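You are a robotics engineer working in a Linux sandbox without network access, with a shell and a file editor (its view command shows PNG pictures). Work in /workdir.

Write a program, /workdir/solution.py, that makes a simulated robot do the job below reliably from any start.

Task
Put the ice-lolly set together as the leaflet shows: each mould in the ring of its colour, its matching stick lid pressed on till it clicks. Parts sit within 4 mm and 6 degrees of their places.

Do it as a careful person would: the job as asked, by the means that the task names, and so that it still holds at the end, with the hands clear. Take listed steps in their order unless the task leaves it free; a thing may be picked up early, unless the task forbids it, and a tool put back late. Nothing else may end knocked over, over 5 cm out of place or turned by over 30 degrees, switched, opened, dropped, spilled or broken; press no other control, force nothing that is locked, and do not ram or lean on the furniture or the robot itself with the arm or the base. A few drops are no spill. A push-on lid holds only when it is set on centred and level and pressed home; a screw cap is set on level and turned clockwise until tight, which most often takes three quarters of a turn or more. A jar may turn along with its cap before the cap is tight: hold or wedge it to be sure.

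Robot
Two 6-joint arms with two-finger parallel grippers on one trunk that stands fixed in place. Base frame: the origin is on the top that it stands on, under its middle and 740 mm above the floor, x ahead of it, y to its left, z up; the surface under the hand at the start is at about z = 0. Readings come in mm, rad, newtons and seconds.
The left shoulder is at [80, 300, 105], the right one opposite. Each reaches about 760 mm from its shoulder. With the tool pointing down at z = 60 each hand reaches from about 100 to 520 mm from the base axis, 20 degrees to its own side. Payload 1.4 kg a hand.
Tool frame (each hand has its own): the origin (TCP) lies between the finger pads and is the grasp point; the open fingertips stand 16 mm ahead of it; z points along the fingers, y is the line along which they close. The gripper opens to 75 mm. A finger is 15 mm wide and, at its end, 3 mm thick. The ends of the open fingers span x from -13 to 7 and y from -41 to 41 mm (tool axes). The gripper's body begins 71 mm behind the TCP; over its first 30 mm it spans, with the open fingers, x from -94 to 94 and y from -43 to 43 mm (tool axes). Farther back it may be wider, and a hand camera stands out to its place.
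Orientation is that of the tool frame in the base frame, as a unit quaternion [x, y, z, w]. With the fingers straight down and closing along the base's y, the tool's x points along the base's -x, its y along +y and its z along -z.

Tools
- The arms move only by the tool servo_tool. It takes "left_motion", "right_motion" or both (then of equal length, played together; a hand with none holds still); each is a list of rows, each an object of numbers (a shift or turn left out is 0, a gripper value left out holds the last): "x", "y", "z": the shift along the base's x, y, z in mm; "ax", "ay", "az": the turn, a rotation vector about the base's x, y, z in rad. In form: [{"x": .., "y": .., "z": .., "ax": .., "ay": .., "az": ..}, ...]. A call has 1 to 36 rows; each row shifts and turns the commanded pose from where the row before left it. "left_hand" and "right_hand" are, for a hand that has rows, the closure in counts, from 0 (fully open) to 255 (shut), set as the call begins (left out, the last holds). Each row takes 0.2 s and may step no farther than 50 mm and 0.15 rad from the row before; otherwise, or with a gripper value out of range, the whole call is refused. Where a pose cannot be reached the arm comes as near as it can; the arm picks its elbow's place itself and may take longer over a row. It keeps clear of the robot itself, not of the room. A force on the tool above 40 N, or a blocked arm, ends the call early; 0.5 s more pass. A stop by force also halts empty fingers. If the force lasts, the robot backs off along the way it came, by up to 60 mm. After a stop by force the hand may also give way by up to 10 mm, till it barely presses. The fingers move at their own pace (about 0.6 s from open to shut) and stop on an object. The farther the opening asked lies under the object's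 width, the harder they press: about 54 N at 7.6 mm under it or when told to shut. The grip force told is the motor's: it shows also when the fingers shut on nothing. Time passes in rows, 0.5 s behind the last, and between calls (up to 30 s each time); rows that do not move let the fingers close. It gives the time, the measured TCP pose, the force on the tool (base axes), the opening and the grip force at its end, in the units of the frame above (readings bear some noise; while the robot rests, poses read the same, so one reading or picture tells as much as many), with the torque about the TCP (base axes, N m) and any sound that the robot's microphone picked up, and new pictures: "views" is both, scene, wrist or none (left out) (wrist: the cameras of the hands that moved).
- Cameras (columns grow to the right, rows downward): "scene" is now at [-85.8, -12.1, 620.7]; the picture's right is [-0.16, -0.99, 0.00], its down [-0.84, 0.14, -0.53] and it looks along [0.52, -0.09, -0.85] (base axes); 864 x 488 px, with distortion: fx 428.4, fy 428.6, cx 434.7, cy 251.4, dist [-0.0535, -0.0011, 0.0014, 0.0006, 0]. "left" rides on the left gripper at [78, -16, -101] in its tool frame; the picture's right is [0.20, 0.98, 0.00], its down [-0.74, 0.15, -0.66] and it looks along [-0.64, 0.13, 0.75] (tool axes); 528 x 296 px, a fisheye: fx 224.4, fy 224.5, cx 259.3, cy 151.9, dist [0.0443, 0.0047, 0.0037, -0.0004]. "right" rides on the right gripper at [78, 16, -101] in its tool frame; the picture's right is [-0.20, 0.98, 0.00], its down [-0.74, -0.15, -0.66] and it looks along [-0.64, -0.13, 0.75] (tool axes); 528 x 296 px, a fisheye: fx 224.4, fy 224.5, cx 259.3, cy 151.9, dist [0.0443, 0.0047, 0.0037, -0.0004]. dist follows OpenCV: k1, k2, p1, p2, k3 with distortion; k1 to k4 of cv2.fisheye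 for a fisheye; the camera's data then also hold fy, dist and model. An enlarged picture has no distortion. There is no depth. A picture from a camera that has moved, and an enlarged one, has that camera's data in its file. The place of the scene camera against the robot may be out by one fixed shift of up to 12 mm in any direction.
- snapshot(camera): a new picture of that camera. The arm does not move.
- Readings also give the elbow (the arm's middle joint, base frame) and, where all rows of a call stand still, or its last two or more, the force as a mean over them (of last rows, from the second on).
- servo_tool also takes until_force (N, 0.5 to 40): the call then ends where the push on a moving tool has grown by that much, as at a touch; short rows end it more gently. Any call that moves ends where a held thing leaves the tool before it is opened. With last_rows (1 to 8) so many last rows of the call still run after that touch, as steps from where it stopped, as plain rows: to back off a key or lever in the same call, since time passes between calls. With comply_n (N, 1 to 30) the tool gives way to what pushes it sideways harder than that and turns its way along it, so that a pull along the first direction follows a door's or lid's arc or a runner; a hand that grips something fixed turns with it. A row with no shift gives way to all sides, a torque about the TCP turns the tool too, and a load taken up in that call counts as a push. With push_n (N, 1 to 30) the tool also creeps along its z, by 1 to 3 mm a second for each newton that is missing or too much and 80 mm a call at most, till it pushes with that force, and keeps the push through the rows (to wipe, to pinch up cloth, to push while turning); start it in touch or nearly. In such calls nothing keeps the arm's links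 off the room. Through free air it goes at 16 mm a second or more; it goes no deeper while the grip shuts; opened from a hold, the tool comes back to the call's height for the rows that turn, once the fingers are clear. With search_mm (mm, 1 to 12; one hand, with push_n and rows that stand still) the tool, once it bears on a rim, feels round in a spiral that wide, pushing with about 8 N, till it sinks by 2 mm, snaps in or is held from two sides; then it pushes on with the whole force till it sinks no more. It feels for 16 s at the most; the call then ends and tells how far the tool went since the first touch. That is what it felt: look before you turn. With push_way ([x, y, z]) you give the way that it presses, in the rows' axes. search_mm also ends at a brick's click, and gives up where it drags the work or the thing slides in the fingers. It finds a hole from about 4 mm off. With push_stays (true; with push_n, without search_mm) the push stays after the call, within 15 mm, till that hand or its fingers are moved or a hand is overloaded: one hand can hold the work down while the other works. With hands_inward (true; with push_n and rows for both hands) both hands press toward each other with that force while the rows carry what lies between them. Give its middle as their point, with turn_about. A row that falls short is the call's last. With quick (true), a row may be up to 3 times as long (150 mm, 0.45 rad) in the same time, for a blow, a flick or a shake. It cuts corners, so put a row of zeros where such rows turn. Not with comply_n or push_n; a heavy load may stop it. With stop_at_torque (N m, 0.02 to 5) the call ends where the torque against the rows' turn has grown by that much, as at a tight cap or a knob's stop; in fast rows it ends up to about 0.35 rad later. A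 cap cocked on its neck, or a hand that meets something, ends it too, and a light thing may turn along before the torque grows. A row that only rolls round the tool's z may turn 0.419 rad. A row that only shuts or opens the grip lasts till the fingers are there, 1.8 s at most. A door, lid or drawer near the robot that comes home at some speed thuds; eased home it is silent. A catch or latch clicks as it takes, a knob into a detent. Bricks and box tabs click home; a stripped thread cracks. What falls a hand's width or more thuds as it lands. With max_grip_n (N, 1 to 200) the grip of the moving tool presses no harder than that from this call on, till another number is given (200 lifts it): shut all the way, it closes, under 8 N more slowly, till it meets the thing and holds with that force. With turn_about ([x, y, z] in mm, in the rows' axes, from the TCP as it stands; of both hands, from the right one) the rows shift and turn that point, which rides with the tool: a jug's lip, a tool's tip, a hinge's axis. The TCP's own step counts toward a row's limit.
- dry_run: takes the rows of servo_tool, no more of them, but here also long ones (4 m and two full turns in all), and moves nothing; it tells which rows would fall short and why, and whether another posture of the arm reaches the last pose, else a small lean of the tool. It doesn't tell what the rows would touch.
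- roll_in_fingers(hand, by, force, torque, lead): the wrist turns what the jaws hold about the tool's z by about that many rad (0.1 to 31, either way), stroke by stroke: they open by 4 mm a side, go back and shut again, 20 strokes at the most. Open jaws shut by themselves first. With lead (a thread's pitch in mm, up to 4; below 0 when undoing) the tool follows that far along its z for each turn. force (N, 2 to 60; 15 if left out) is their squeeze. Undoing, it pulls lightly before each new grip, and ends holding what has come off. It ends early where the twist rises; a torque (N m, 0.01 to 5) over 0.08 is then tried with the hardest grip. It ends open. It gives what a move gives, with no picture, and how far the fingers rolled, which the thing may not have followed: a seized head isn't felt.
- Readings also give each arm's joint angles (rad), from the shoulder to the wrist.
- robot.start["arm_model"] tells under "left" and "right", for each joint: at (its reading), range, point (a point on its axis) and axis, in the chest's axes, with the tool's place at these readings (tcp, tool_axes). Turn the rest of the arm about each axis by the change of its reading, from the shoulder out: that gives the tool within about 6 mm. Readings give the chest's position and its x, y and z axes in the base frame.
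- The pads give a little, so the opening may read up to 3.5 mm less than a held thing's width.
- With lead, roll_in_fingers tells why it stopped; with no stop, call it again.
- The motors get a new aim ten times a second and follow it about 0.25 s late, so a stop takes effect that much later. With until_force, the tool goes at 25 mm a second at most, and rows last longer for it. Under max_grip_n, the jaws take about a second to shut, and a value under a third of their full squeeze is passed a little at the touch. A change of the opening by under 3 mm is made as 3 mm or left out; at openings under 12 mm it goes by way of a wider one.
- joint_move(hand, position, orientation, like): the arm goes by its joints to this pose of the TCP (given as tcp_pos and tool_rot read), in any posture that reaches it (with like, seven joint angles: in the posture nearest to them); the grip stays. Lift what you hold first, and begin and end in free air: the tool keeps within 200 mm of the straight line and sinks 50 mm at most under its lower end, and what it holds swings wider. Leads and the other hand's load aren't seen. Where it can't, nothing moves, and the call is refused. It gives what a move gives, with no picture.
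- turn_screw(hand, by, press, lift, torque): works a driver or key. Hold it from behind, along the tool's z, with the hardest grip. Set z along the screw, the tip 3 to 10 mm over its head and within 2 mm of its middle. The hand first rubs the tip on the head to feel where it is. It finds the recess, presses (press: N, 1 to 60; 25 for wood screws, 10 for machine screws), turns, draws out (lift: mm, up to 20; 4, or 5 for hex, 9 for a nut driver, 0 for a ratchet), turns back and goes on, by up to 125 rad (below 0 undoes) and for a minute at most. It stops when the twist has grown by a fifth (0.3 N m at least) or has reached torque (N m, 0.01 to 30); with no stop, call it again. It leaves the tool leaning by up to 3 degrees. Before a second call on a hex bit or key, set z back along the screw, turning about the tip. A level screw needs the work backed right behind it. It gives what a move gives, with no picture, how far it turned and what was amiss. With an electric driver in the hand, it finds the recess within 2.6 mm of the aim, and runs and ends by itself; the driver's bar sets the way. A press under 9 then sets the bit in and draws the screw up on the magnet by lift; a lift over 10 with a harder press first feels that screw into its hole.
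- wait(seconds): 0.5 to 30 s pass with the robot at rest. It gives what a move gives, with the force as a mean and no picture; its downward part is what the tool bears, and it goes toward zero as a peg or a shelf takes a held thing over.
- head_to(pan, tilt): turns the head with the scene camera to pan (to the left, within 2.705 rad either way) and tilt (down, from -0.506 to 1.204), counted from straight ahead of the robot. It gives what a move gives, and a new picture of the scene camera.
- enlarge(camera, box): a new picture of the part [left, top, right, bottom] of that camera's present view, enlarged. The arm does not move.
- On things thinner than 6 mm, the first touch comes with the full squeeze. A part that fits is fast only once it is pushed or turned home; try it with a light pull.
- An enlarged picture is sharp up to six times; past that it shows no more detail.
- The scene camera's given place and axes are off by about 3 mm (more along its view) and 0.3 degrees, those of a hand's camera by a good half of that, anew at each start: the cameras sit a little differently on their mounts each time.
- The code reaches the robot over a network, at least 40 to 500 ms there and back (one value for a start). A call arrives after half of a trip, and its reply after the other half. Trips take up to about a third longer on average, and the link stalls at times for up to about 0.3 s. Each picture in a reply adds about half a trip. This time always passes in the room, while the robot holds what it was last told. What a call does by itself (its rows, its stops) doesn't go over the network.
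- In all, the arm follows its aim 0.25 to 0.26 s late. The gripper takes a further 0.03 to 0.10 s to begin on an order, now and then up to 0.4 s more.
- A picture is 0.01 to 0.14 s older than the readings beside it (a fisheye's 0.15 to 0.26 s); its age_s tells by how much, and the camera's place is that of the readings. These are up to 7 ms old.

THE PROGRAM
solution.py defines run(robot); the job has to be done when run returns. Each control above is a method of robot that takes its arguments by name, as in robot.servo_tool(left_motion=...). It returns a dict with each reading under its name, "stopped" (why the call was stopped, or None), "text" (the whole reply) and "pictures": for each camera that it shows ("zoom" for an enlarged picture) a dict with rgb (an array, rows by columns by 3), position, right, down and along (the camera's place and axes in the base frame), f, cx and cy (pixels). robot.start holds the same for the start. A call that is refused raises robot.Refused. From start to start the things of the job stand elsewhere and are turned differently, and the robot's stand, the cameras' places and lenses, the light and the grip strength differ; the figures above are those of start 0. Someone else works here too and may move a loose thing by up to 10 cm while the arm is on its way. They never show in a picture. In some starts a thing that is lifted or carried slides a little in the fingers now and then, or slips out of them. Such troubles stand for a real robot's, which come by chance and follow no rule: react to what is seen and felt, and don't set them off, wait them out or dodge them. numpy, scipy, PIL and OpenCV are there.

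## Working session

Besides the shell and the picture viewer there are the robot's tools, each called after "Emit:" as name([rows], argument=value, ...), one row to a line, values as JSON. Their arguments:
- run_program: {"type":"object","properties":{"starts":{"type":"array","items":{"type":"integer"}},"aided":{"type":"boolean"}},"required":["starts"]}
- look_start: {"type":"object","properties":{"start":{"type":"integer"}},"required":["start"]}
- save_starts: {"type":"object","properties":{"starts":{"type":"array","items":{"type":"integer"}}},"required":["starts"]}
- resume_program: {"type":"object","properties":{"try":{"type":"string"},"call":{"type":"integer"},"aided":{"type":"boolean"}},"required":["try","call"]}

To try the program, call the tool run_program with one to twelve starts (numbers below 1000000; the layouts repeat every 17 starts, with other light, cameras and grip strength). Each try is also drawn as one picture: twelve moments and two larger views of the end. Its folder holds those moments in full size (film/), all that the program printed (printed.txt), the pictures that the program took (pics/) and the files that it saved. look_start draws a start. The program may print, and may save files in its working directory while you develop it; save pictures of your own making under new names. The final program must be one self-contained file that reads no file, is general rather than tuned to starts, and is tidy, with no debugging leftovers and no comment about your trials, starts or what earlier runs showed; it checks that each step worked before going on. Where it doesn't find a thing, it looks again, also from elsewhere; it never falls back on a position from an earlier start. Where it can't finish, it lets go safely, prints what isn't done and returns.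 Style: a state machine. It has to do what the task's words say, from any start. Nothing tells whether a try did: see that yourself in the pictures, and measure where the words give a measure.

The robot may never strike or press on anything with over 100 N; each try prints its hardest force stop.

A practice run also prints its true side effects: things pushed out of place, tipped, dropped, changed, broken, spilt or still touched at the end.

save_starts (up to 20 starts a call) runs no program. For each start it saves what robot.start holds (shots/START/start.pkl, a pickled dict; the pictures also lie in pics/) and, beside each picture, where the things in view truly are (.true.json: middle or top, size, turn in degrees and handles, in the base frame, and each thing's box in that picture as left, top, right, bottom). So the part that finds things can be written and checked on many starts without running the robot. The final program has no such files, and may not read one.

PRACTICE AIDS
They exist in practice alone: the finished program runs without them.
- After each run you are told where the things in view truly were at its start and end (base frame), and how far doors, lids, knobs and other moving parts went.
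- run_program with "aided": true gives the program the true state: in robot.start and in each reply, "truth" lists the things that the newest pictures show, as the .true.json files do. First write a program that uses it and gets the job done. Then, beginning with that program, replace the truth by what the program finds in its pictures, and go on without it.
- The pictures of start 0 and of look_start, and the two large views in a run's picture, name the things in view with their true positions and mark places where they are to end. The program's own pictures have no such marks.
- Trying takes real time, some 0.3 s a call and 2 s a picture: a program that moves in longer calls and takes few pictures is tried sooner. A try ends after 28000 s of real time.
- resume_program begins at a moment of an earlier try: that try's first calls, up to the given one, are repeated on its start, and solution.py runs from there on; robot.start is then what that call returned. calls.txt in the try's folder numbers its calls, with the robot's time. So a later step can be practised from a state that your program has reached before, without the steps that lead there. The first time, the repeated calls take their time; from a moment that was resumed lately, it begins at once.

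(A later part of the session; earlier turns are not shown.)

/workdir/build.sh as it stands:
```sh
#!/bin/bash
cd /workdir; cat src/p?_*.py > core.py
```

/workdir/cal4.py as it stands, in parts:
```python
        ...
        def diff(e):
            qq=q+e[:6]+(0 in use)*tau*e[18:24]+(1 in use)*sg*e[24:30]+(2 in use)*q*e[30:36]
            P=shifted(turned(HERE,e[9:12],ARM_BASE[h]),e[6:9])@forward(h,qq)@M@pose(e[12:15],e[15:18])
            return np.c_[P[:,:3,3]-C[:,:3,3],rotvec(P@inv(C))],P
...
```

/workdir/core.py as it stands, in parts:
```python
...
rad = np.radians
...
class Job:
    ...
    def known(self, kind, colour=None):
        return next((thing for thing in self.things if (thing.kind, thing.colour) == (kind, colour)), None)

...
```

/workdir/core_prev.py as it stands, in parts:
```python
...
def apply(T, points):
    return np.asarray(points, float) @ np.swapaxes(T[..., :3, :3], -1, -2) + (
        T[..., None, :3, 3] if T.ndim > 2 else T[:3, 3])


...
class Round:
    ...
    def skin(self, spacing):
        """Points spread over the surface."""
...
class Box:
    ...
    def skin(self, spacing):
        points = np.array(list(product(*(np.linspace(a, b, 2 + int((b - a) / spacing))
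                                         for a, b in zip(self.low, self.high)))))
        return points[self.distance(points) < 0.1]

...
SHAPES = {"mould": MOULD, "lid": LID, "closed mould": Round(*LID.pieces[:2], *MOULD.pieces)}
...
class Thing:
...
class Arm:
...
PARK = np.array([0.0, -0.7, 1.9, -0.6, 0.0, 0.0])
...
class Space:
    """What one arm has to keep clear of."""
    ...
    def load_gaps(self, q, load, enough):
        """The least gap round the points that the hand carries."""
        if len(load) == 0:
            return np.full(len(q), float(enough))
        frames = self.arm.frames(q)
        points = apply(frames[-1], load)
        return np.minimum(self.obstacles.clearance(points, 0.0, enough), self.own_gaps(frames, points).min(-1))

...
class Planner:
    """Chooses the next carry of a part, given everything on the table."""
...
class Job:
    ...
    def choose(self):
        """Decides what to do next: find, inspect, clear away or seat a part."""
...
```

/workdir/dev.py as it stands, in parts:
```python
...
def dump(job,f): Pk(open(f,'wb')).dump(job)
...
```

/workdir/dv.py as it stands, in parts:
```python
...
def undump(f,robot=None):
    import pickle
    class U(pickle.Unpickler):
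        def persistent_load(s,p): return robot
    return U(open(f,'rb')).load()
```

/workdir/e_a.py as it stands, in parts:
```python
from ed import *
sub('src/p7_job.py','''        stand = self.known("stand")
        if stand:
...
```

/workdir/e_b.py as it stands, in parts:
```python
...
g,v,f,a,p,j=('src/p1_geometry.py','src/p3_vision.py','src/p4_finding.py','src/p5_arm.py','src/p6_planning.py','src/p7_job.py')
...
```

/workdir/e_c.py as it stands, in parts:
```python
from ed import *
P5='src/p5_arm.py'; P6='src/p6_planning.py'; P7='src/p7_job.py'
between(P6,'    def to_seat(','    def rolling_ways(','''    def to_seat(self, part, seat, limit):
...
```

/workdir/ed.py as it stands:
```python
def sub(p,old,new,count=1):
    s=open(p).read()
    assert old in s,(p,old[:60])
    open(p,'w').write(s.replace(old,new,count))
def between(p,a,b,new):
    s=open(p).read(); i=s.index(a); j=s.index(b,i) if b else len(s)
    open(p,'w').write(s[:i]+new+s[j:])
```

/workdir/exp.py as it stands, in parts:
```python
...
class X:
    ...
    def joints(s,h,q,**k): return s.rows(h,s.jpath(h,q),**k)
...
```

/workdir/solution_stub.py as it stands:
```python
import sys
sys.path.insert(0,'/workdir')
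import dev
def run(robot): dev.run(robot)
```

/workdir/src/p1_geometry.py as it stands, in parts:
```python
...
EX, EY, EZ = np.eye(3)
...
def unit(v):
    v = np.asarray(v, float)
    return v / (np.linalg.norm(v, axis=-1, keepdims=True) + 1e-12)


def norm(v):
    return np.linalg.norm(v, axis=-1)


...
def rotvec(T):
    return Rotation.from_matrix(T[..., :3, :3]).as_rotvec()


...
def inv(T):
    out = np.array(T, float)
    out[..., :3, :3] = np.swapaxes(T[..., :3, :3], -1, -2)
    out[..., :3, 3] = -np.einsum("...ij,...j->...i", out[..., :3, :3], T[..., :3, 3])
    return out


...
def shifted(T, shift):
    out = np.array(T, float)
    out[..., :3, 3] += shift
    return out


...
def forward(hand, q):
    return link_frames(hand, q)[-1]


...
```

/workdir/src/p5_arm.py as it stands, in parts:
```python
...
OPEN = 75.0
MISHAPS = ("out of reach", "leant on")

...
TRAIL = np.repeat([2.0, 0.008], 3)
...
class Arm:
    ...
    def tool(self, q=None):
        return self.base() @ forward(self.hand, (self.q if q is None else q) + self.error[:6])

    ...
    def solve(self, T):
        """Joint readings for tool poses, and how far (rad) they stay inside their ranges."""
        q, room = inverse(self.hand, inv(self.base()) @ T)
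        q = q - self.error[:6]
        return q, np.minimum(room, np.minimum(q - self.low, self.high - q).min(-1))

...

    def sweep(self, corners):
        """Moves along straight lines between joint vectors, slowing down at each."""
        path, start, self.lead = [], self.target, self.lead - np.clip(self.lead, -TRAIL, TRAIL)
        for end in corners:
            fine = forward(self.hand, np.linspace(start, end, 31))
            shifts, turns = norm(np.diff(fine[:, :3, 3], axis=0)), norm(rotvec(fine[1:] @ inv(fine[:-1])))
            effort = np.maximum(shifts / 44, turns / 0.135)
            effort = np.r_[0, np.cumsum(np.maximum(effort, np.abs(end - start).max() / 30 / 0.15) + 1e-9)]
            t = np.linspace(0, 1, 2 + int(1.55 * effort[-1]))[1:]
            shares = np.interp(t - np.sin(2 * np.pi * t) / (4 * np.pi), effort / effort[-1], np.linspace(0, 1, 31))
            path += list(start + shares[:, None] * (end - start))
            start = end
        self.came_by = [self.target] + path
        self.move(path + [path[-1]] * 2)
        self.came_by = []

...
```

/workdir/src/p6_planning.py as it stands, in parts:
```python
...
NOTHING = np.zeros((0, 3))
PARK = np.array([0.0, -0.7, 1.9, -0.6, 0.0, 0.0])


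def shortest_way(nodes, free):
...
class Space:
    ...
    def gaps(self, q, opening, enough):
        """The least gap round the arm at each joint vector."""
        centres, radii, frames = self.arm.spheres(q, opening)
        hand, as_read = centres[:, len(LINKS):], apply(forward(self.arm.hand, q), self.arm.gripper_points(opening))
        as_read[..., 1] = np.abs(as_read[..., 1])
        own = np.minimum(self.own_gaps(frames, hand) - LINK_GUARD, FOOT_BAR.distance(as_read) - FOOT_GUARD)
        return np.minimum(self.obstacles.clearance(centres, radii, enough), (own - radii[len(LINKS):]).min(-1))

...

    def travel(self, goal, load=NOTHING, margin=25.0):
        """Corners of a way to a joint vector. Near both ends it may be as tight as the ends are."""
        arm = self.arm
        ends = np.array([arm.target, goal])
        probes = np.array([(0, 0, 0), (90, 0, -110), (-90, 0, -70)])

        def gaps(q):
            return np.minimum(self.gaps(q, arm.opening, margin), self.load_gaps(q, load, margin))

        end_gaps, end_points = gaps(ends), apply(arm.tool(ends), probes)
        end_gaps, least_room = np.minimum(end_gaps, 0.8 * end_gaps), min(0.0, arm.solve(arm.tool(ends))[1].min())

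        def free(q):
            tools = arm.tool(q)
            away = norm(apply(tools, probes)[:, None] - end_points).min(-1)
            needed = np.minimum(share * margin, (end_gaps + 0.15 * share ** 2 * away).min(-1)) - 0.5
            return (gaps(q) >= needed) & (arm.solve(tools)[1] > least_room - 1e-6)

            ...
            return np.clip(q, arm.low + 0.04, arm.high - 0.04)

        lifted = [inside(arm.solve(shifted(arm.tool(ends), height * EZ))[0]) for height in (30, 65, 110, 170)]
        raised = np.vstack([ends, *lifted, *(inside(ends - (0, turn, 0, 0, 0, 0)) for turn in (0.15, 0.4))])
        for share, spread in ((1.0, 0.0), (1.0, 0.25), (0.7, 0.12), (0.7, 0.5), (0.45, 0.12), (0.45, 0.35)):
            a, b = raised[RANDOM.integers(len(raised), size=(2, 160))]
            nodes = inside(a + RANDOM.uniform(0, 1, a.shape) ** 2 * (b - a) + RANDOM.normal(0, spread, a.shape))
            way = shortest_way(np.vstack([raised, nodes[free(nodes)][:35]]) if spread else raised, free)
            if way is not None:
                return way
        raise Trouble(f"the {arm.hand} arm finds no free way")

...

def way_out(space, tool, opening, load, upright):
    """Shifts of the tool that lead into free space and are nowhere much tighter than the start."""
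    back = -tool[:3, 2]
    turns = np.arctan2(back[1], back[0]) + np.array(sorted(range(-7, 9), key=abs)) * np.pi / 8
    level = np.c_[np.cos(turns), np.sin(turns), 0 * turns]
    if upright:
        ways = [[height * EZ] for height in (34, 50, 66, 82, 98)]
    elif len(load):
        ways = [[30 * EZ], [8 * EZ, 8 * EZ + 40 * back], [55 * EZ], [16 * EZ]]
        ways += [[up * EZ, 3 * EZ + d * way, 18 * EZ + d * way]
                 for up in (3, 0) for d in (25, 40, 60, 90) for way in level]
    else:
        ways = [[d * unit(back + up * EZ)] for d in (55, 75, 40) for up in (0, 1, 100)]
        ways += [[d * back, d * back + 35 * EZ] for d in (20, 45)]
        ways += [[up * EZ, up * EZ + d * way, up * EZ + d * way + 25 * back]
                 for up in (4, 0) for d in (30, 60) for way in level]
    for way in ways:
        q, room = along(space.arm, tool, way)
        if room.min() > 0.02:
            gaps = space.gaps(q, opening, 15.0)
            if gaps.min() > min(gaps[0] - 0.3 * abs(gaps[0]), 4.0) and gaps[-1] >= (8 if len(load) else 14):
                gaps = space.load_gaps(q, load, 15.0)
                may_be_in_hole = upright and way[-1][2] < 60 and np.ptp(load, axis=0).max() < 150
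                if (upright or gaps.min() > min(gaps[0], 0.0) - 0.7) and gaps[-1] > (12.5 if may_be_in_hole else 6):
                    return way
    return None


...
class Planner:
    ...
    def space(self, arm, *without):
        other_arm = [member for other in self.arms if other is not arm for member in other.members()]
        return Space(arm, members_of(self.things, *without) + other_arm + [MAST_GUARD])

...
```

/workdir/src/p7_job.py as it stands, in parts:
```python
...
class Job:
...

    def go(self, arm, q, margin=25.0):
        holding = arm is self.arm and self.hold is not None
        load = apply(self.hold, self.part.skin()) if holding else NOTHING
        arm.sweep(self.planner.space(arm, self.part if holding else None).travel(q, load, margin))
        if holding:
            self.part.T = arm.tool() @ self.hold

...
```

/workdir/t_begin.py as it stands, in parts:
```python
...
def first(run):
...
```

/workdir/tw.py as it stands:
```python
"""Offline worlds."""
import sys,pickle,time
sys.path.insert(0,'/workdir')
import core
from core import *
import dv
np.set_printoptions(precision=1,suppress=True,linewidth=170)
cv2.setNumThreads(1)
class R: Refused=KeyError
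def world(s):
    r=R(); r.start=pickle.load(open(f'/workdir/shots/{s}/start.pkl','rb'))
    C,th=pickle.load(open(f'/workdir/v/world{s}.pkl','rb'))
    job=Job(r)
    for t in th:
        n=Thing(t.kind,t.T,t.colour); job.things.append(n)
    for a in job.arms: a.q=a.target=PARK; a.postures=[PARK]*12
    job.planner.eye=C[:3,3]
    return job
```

```bash
cd /workdir && cat ed.py; head -30 src/p1_geometry.py; python3 - <<'E'
from ed import *
sub('src/p5_arm.py','''    def sweep(self, corners):
        """Moves along straight lines between joint vectors, slowing down at each."""
        path, start, self.lead = [], self.target, self.lead - np.clip(self.lead, -TRAIL, TRAIL)
        for end in corners:
            fine = forward(self.hand, np.linspace(start, end, 31))
            shifts, turns = norm(np.diff(fine[:, :3, 3], axis=0)), norm(rotvec(fine[1:] @ inv(fine[:-1])))
            effort = np.maximum(shifts / 44, turns / 0.135)
            effort = np.r_[0, np.cumsum(np.maximum(effort, np.abs(end - start).max() / 30 / 0.15) + 1e-9)]
            t = np.linspace(0, 1, 2 + int(1.55 * effort[-1]))[1:]
            shares = np.interp(t - np.sin(2 * np.pi * t) / (4 * np.pi), effort / effort[-1], np.linspace(0, 1, 31))
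            path += list(start + shares[:, None] * (end - start))
            start = end
''','''    def sweep(self, corners, gaps=None):
        """Moves along straight lines between joint vectors, slowing down at each.

        The soft wrist strays the farther the faster it goes, so it also slows down where gaps(q) is small.
        """
        path, start, self.lead = [], self.target, self.lead - np.clip(self.lead, -TRAIL, TRAIL)
        for end in corners:
            line = np.linspace(start, end, 61)
            fine = forward(self.hand, line)
            shifts, turns = norm(np.diff(fine[:, :3, 3], axis=0)), norm(rotvec(fine[1:] @ inv(fine[:-1])))
            effort = np.maximum(np.maximum(shifts / 44, turns / 0.135), np.abs(end - start).max() / 60 / 0.15)
            if gaps:
                effort /= np.clip((minimum_filter1d(gaps(line), 6)[1:] - 4) / 20, 0.15, 1)
            effort = np.r_[0, np.cumsum(effort + 1e-9)]
            t = np.linspace(0, 1, 2 + int(1.55 * effort[-1]))[1:]
            shares = np.interp(t - np.sin(2 * np.pi * t) / (4 * np.pi), effort / effort[-1], np.linspace(0, 1, 61))
            path += list(start + shares[:, None] * (end - start))
            start = end
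''')
sub('src/p6_planning.py','''    def travel(self, goal, load=NOTHING, margin=25.0):
        """Corners of a way to a joint vector. Near both ends it may be as tight as the ends are."""
''','''    def travel(self, goal, load, margin):
        """Takes the arm along a free way to a joint vector. Near both ends it may be as tight as the ends are."""
''')
sub('src/p6_planning.py','''            if way is not None:
                return way
        raise''','''            if way is not None:
                return arm.sweep(way, gaps)
        raise''')
sub('src/p7_job.py','''        arm.sweep(self.planner.space(arm, self.part if holding else None).travel(q, load, margin))
''','''        self.planner.space(arm, self.part if holding else None).travel(q, load, margin)
''')
sub('src/p6_planning.py','''def way_out(space, tool, opening, load, upright):
    """Shifts of the tool that lead into free space and are nowhere much tighter than the start."""
    back = -tool[:3, 2]
    turns = np.arctan2(back[1], back[0]) + np.array(sorted(range(-7, 9), key=abs)) * np.pi / 8
    level = np.c_[np.cos(turns), np.sin(turns), 0 * turns]
    if upright:
        ways = [[height * EZ] for height in (34, 50, 66, 82, 98)]
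    elif len(load):
        ways = [[30 * EZ], [8 * EZ, 8 * EZ + 40 * back], [55 * EZ], [16 * EZ]]
        ways += [[up * EZ, 3 * EZ + d * way, 18 * EZ + d * way]
                 for up in (3, 0) for d in (25, 40, 60, 90) for way in level]
''','''def level_ways(back):
    """Level directions all round, those nearest to the given one first."""
    turns = np.arctan2(back[1], back[0]) + np.array(sorted(range(-7, 9), key=abs)) * np.pi / 8
    return np.c_[np.cos(turns), np.sin(turns), 0 * turns]


def way_out(space, tool, opening, load, upright):
    """Shifts of the tool that lead into free space and are nowhere much tighter than the start."""
    back = -tool[:3, 2]
    level = level_ways(back)
    if upright:
        ways = [[height * EZ] for height in (34, 50, 66, 82, 98)]
    elif len(load):
        ways = [[30 * EZ], [8 * EZ, 8 * EZ + 40 * back], [55 * EZ], [16 * EZ]]
        ways += [[up * EZ, 3 * EZ + d * way, 18 * EZ + d * way]
                 for up in (3, 0) for d in (25, 40, 60, 90) for way in level]
''')
E
```

```text
def sub(p,old,new,count=1):
    s=open(p).read()
    assert old in s,(p,old[:60])
    open(p,'w').write(s.replace(old,new,count))
def between(p,a,b,new):
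    s=open(p).read(); i=s.index(a); j=s.index(b,i) if b else len(s)
    open(p,'w').write(s[:i]+new+s[j:])
"""Puts the ice-lolly set together: the plate on its stand, the moulds in their rings, the lids pressed on.

The program keeps a model of everything on the table, fitted to the outlines in the cameras' pictures, and plans
each carry in it. The state machine is the class Job at the end of this file.
"""

from copy import copy
from itertools import combinations, islice, product

import cv2
import numpy as np
from scipy.optimize import least_squares
from scipy.sparse.csgraph import dijkstra
from scipy.spatial.transform import Rotation

# ---------------------------------------------------------------------------
# Rigid transforms (4 x 4 matrices, mm and rad)
# ---------------------------------------------------------------------------

EX, EY, EZ = np.eye(3)
rad = np.radians


def unit(v):
    v = np.asarray(v, float)
    return v / (np.linalg.norm(v, axis=-1, keepdims=True) + 1e-12)


def norm(v):
    return np.linalg.norm(v, axis=-1)
```

```bash
cd /workdir && python3 - <<'E'
from ed import *
sub('src/p6_planning.py','''def level_ways(back):
    """Level directions all round, those nearest to the given one first."""
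    turns = np.arctan2(back[1], back[0]) + np.array(sorted(range(-7, 9), key=abs)) * np.pi / 8
    return np.c_[np.cos(turns), np.sin(turns), 0 * turns]


''','')
sub('src/p6_planning.py','''    level = level_ways(back)
''','''    turns = np.arctan2(back[1], back[0]) + np.array(sorted(range(-7, 9), key=abs)) * np.pi / 8
    level = np.c_[np.cos(turns), np.sin(turns), 0 * turns]
''')
sub('src/p5_arm.py','''                effort /= np.clip((minimum_filter1d(gaps(line), 6)[1:] - 4) / 20, 0.15, 1)
''','''                effort /= np.clip(minimum_filter1d(gaps(line), 6)[1:] / ROOMY, 0.4, 1) ** 2
''')
sub('src/p5_arm.py','''MISHAPS = (''','''ROOMY = 25.0        # the gap (mm) that the arm needs at full speed
MISHAPS = (''')
sub('src/p1_geometry.py','''from scipy.optimize''','''from scipy.ndimage import minimum_filter1d
from scipy.optimize''')
sub('src/p7_job.py','def go(self, arm, q, margin=25.0):','def go(self, arm, q, margin=ROOMY):')
between('src/p6_planning.py','    def travel(self','        probes = np.array(','''    def eased(self, q, gaps):
        """The joint vector within a short shift that leaves the most room, with no tighter place on the way to it."""
        arm, shares = self.arm, np.linspace(0, 1, 8)
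        far = arm.solve(shifted(np.tile(arm.tool(q), (len(ESCAPES), 1, 1)), 50 * ESCAPES))[0]
        near = (q + shares[:, None] * np.clip(far - q, -0.4, 0.4)[:, None]).reshape(-1, 6)
        room, reach = (column.reshape(len(far), -1) for column in (gaps(near), arm.solve(arm.tool(near))[1]))
        good = (room > np.maximum.accumulate(room, 1) - 0.3) & (reach >= np.minimum(reach[:, :1], 0.03))
        return near[np.argmax(np.where(np.logical_and.accumulate(good, 1), room - 5 * shares, -np.inf))]

    def travel(self, goal, load, margin):
        """Takes the arm along a free way to a joint vector. Near both ends it may be as tight as the ends are."""
        arm = self.arm
''')
sub('src/p6_planning.py','''        end_gaps, end_points = gaps(ends)''','''        ends = np.array([self.eased(q, gaps) for q in (arm.target, goal)])
        end_gaps, end_points = gaps(ends)''')
sub('src/p6_planning.py','return arm.sweep(way, gaps)','return arm.sweep([ends[0], *way, goal], gaps)')
sub('src/p6_planning.py','''PARK = np.array([0.0, -0.7, 1.9, -0.6, 0.0, 0.0])
''','''PARK = np.array([0.0, -0.7, 1.9, -0.6, 0.0, 0.0])
ESCAPES = unit([way for way in product((0, -1, 1), (0, -1, 1), (1, 0.4, 0)) if any(way)])
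''')
E
grep -n "travel\|\.sweep(" *.py src/*.py | grep -v "^core\|^solution" | cut -c1-150; sed -n 30,178p src/p1_geometry.py | grep -n "def inverse" -A40
```

```text
e1.py:42:            self.sweep([way[max(0, np.argmin(norm(np.array(way) - self.q)) - 3)]])
t_181.py:16:    way=sp.travel(q1,load_); print('way',np.round(way,2))
t_noway.py:3:_travel=Space.travel
t_noway.py:4:def travel(self,goal,load=NOTHING,margin=25.0):
t_noway.py:5:    try: return _travel(self,goal,load,margin)
t_noway.py:10:Space.travel=travel
t_noway2.py:3:_travel=Space.travel
t_noway2.py:4:src=textwrap.dedent(inspect.getsource(_travel))
t_noway2.py:6:    d={}; exec(src.replace("*(inside(ends - (0, turn, 0, 0, 0, 0)) for turn in (0.15, 0.4))",new),vars(core),d); return d['travel']
t_noway2.py:7:V={'old':_travel,'elbow':variant("*(inside(ends - (0, *turns, 0, 0, 0)) for turns in ((0.15, 0), (0.4, 0), (0.2, 0.5)))"),
t_noway2.py:9:def travel(self,goal,load=NOTHING,margin=25.0):
t_noway2.py:11:    try: r=_travel(self,goal,load,margin)
t_noway2.py:23:Space.travel=travel
t_plan.py:28:                job.planner.space(a).travel(a.solve(shifted(take.tool,take.empty[-1]))[0])
t_plan.py:30:                job.planner.space(a,p).travel(a.solve(shifted(put.tool,put.loaded[-1]))[0],apply(inv(G),p.skin()))
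x_guard.py:8:        raised=arm.q-(0,0.35,0,0,0,0); arm.sweep([raised,np.r_[PARK[0],raised[1:]],PARK])
x_guard.py:12:      arm.sweep([home])
x_guard.py:34:      arm.sweep([PARK])
src/p5_arm.py:162:            self.sweep([way[max(0, np.argmin(norm(np.array(way) - self.q)) - 3)]])
src/p6_planning.py:78:    def travel(self, goal, load, margin):
src/p6_planning.py:106:                return arm.sweep([ends[0], *way, goal], gaps)
src/p7_job.py:120:        self.planner.space(arm, self.part if holding else None).travel(q, load, margin)
src/p7_job.py:405:            arm.sweep([raised, np.r_[PARK[0], raised[1:]], PARK])
132:def inverse(hand, T):
133-    """Joint angles for tool poses, and how far (about rad) the arm is from being stretched or folded."""
134-    R = T[..., :3, :3]
135-    w = T[..., :3, 3] - R @ TOOL - ARM_BASE[hand]
136-    base = np.arctan2(w[..., 1], w[..., 0])
137-    M = spin(2, -base)[..., :3, :3] @ R
138-    pitch = (np.arctan2(M[..., 0, 2], M[..., 2, 2]) + 0.5) % (2 * np.pi) - 0.5
139-    yaw = -np.arcsin(np.clip(M[..., 1, 2], -1, 1))
140-    roll = np.arctan2(M[..., 1, 0], M[..., 1, 1])
141-    out = np.hypot(w[..., 0], w[..., 1])
142-    r = out - SHOULDER[0] - WRIST * np.sin(pitch)
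143-    z = w[..., 2] - SHOULDER[2] - WRIST * np.cos(pitch)
144-    span, fore = np.hypot(r, z) + 1e-9, norm(FOREARM)
145-    bend = np.arccos(np.clip((span ** 2 - UPPER_ARM ** 2 - fore ** 2) / (2 * UPPER_ARM * fore), -1, 1))
146-    shoulder = np.arctan2(r, z) - np.arctan2(fore * np.sin(bend), UPPER_ARM + fore * np.cos(bend))
147-    elbow = bend - np.arctan2(FOREARM[0], FOREARM[2])
148-    q = np.stack([base, shoulder, elbow, pitch - shoulder - elbow, yaw, roll], -1)
149-    stretch = np.where(bend > 0, bend - 0.3, (UPPER_ARM + fore - span) / 200 - 0.3)
```

```bash
cd /workdir && nproc && ./build.sh && cp keep/v6.py core_prev.py && cat > t_sweep.py <<'E'
"""Old and new sweeps on saved states, with a lag model of the joints."""
from tw import *
import core_prev, glob, types
from dv import undump
from multiprocessing import Pool
def actual(q0,path):
    P=np.vstack([q0,path]); t=np.arange(0,len(P)-1,0.1); C=np.stack([np.interp(t,np.arange(len(P)),P[:,j]) for j in range(6)],1)
    tau=np.array([.07,.07,.07,.16,.16,.16]); q=q0.copy(); out=[]
    for c in C: q=q+(c-q)*(1-np.exp(-0.02/tau)); out.append(q)
    return np.array(out)[::2]
def one(f):
    J=undump(f,None); J.planner.grips=Planner(J.arms,J.things).grips
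    for t in J.things: t.shape=SHAPES.get(t.kind); t.members=Thing(t.kind,t.T,t.colour).members
    try:
        if J.hold is not None or J.choose().__name__!='reach': return []
    except Exception as e: return []
    a,p,take,put=J.arm,J.part,J.take,J.put
    S=lambda st,w: a.solve(shifted(st.tool,w[-1]))[0]
    legs=[('reach',PARK,S(take,take.empty),None,take.opening(),p.T)]
    if put: legs+=[('carry',S(take,take.loaded),S(put,put.loaded),apply(inv(take.tool)@p.T,p.skin()),take.width,p.T),('park',S(put,put.empty),PARK,None,put.opening(),put.part_T)]
    res=[]
    for name,q0,q1,load,opening,T in legs:
        p.T=T; sp=J.planner.space(a,p if load is not None else None); load=NOTHING if load is None else load; a.opening=opening; row=[f[5:],name,p.name]
        for new in (0,1):
            a.target=q0; got=[]; a.move=lambda path: got.extend(path); t0=time.process_time()
            try:
                if new: sp.travel(q1,load,25.)
                else: core_prev.Arm.sweep(a,core_prev.Space.travel(sp,q1,load,25.))
            except (Trouble,core_prev.Trouble): row+=[-99,0,0,0]; continue
            dt=time.process_time()-t0; Q=actual(q0,np.array(got)); g=np.minimum(sp.gaps(Q,opening,25.),sp.load_gaps(Q,load,25.))
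            row+=[g.min(),min(g[0],g[-1]),len(got),dt]
        res.append(row)
    return res
if __name__=='__main__':
    fs=sorted(glob.glob('runs/06[34]_start*/state_*_choose.pkl'))[::int(sys.argv[1])]
    R=[r for rs in Pool(4).map(one,fs,1) for r in rs]; pickle.dump(R,open('v/sweep.pkl','wb'))
    for name in ('reach','carry','park'):
        A=np.array([r[3:] for r in R if r[1]==name],float)
        for k,lab in ((0,'old'),(4,'new')):
            ok=A[:,k]>-99; g=A[ok,k]
            print(name,lab,'n',len(A),'noway',(~ok).sum(),'gap<2,4,6,9',[(g<x).sum() for x in (2,4,6,9)],'below ends by>3',(g<A[ok,k+1]-3).sum(),'rows %.1f cpu %.2f'%(A[ok,k+2].mean(),A[ok,k+3].mean()))
    for r in sorted(R,key=lambda r:min(r[3],r[7]))[:14]: print(r[:3],np.array(r[3:],float))
E
time python3 t_sweep.py 2
```

```text
2
reach old n 226 noway 0 gap<2,4,6,9 [np.int64(0), np.int64(0), np.int64(0), np.int64(0)] below ends by>3 0 rows 31.4 cpu 0.02
reach new n 226 noway 0 gap<2,4,6,9 [np.int64(0), np.int64(0), np.int64(0), np.int64(0)] below ends by>3 0 rows 33.5 cpu 0.04
carry old n 223 noway 0 gap<2,4,6,9 [np.int64(0), np.int64(0), np.int64(1), np.int64(14)] below ends by>3 7 rows 27.3 cpu 0.12
carry new n 223 noway 0 gap<2,4,6,9 [np.int64(0), np.int64(0), np.int64(0), np.int64(11)] below ends by>3 0 rows 30.4 cpu 0.15
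park old n 223 noway 0 gap<2,4,6,9 [np.int64(0), np.int64(0), np.int64(0), np.int64(0)] below ends by>3 0 rows 29.2 cpu 0.01
park new n 223 noway 0 gap<2,4,6,9 [np.int64(0), np.int64(0), np.int64(0), np.int64(0)] below ends by>3 0 rows 31.2 cpu 0.03
['063_start188/state_476_choose.pkl', 'carry', 'green lid'] [ 5.8  6.8 53.   2.2  6.8  6.8 68.   0.5]
['063_start185/state_296_choose.pkl', 'carry', 'red lid'] [ 6.2  6.2 26.   0.   6.2  6.2 31.   0.1]
['064_start212/state_302_choose.pkl', 'carry', 'red lid'] [ 6.8  6.8 34.   0.   6.8  6.8 40.   0.1]
['064_start220/state_505_choose.pkl', 'carry', 'green lid'] [ 6.9  6.9 50.   0.8  6.9  6.9 55.   0.3]
['063_start203/state_330_choose.pkl', 'carry', 'orange lid'] [ 7.   7.  44.   0.1  7.   7.  49.   0.2]
['063_start203/state_381_choose.pkl', 'carry', 'red lid'] [ 7.1  7.1 21.   0.   7.1  7.1 33.   0.1]
['063_start201/state_317_choose.pkl', 'carry', 'orange lid'] [ 7.2  9.2 49.   0.1  9.8  9.9 53.   0.2]
['064_start220/state_46_choose.pkl', 'carry', 'plate'] [ 8.1  8.1 17.   0.   8.1  8.1 33.   0.3]
['064_start215/state_265_choose.pkl', 'carry', 'yellow lid'] [ 8.1  8.1 28.   0.1  8.1  8.1 42.   0.1]
['063_start202/state_297_choose.pkl', 'carry', 'red lid'] [ 8.4  8.4 28.   0.1  8.4  8.4 32.   0.1]
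['063_start204/state_71_choose.pkl', 'carry', 'yellow mould'] [ 8.6  8.6 49.   0.7  8.6  8.6 49.   0.3]
['063_start186/state_711_choose.pkl', 'carry', 'red lid'] [ 8.6  8.6 27.   0.   8.6  8.6 35.   0.1]
['064_start217/state_364_choose.pkl', 'carry', 'green lid'] [ 8.7 11.6 28.   0.1 11.6 11.6 33.   0.1]
['063_start186/state_85_choose.pkl', 'carry', 'plate'] [ 8.9 12.9 40.   0.2 12.9 12.9 43.   0.3]
real	4m0.547s
user	7m41.083s
sys	0m9.001s
```

```bash
cd /workdir && cat > t_181b.py <<'E'
from t_sweep import *
import json
run='runs/063_start181'
J=undump(run+'/state_380_choose.pkl',None); J.planner.grips=Planner(J.arms,J.things).grips
for t in J.things: t.shape=SHAPES.get(t.kind); t.members=Thing(t.kind,t.T,t.colour).members
L=[json.loads(l) for l in open(run+'/track.txt')]
l=L[263]; q0,q1=np.array(l[3]),np.array(l[4])
a=J.arms[1]; part=J.known('lid','orange'); a.error[:9]=np.r_[rad([0.1,0.1,0.,-1.2,0.8,0.1]),-3.5,2.1,-1.6]
T=part.T.copy(); T[:3,3]=(305.1,-273.6,47.4)
load=apply(inv(a.tool(q0))@T,part.skin()); a.opening=8
sp=J.planner.space(a,part)
for new in (0,1):
  for k in range(10):
    a.target=q0; got=[]; a.move=lambda path: got.extend(path)
    if new: sp.travel(q1,load,25.)
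    else: core_prev.Arm.sweep(a,core_prev.Space.travel(sp,q1,load,25.))
    Q=actual(q0,np.array(got)); g,h=sp.gaps(Q,8,25.),sp.load_gaps(Q,load,25.)
    print(new,len(got),'hand %.1f load %.1f'%(g.min(),h.min()),'at',a.tool(Q[h.argmin()])[:3,3], 'first',a.tool(got[4])[:3,3])
E
python3 t_181b.py
```

```text
0 36 hand 9.9 load 13.7 at [ 280.1 -275.9   57.4] first [ 260.8 -319.5   74.4]
0 24 hand 9.9 load 7.0 at [ 278.6 -277.3   62.3] first [ 275.5 -272.8   64.8]
0 31 hand 9.9 load 11.2 at [ 276.5 -274.3   60.7] first [ 261.  -271.    65.3]
0 26 hand 9.9 load -0.3 at [ 287.7 -280.7   81.1] first [ 271.4 -288.5  104.8]
0 31 hand 9.9 load 11.3 at [ 278.2 -297.5   67.8] first [ 260.4 -323.7   81.5]
0 35 hand 9.9 load 5.5 at [ 281.6 -272.2   68.1] first [ 276.5 -274.3   69.9]
0 30 hand 9.9 load 13.7 at [ 280.1 -275.9   57.4] first [ 259.1 -360.6   75.1]
0 45 hand 9.9 load 13.7 at [ 280.1 -275.9   57.4] first [ 265.9 -299.8   67.9]
0 27 hand 9.9 load 13.6 at [ 282.6 -287.5   62.6] first [ 276.4 -303.9   69.3]
0 33 hand 9.9 load 13.7 at [ 280.4 -276.    57.8] first [ 248.  -285.8   75.8]
1 54 hand 9.9 load 12.9 at [ 284.9 -281.5   58.1] first [ 283.2 -284.8   58.8]
1 49 hand 9.9 load 11.3 at [ 282.8 -290.6   70.7] first [ 284.  -282.2   59.7]
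1 44 hand 9.9 load 9.3 at [ 279.4 -278.    67.3] first [ 282.4 -279.4   60.8]
1 60 hand 9.9 load 11.1 at [ 293.7 -301.7  119.1] first [ 282.  -285.4   60.2]
1 34 hand 9.9 load 11.8 at [ 280.8 -281.    63.7] first [ 281.  -280.6   60.3]
1 38 hand 9.9 load 12.9 at [ 284.8 -279.6   58.1] first [ 280.7 -278.2   59.2]
1 50 hand 9.9 load 13.0 at [ 285.  -280.7   58. ] first [ 283.3 -282.9   58.7]
1 37 hand 9.9 load 12.6 at [ 285.7 -282.9   58.7] first [ 284.5 -284.1   58.8]
1 43 hand 9.9 load 13.1 at [ 285.1 -280.3   57.8] first [ 282.2 -281.2   58.1]
1 41 hand 9.9 load 9.5 at [ 281.1 -283.1   67.6] first [ 282.3 -281.2   61.1]
```

```bash
cd /workdir && ./build.sh && awk 'length>120' core.py | wc -l && cp solution_stub.py solution.py
```

```text
0
```

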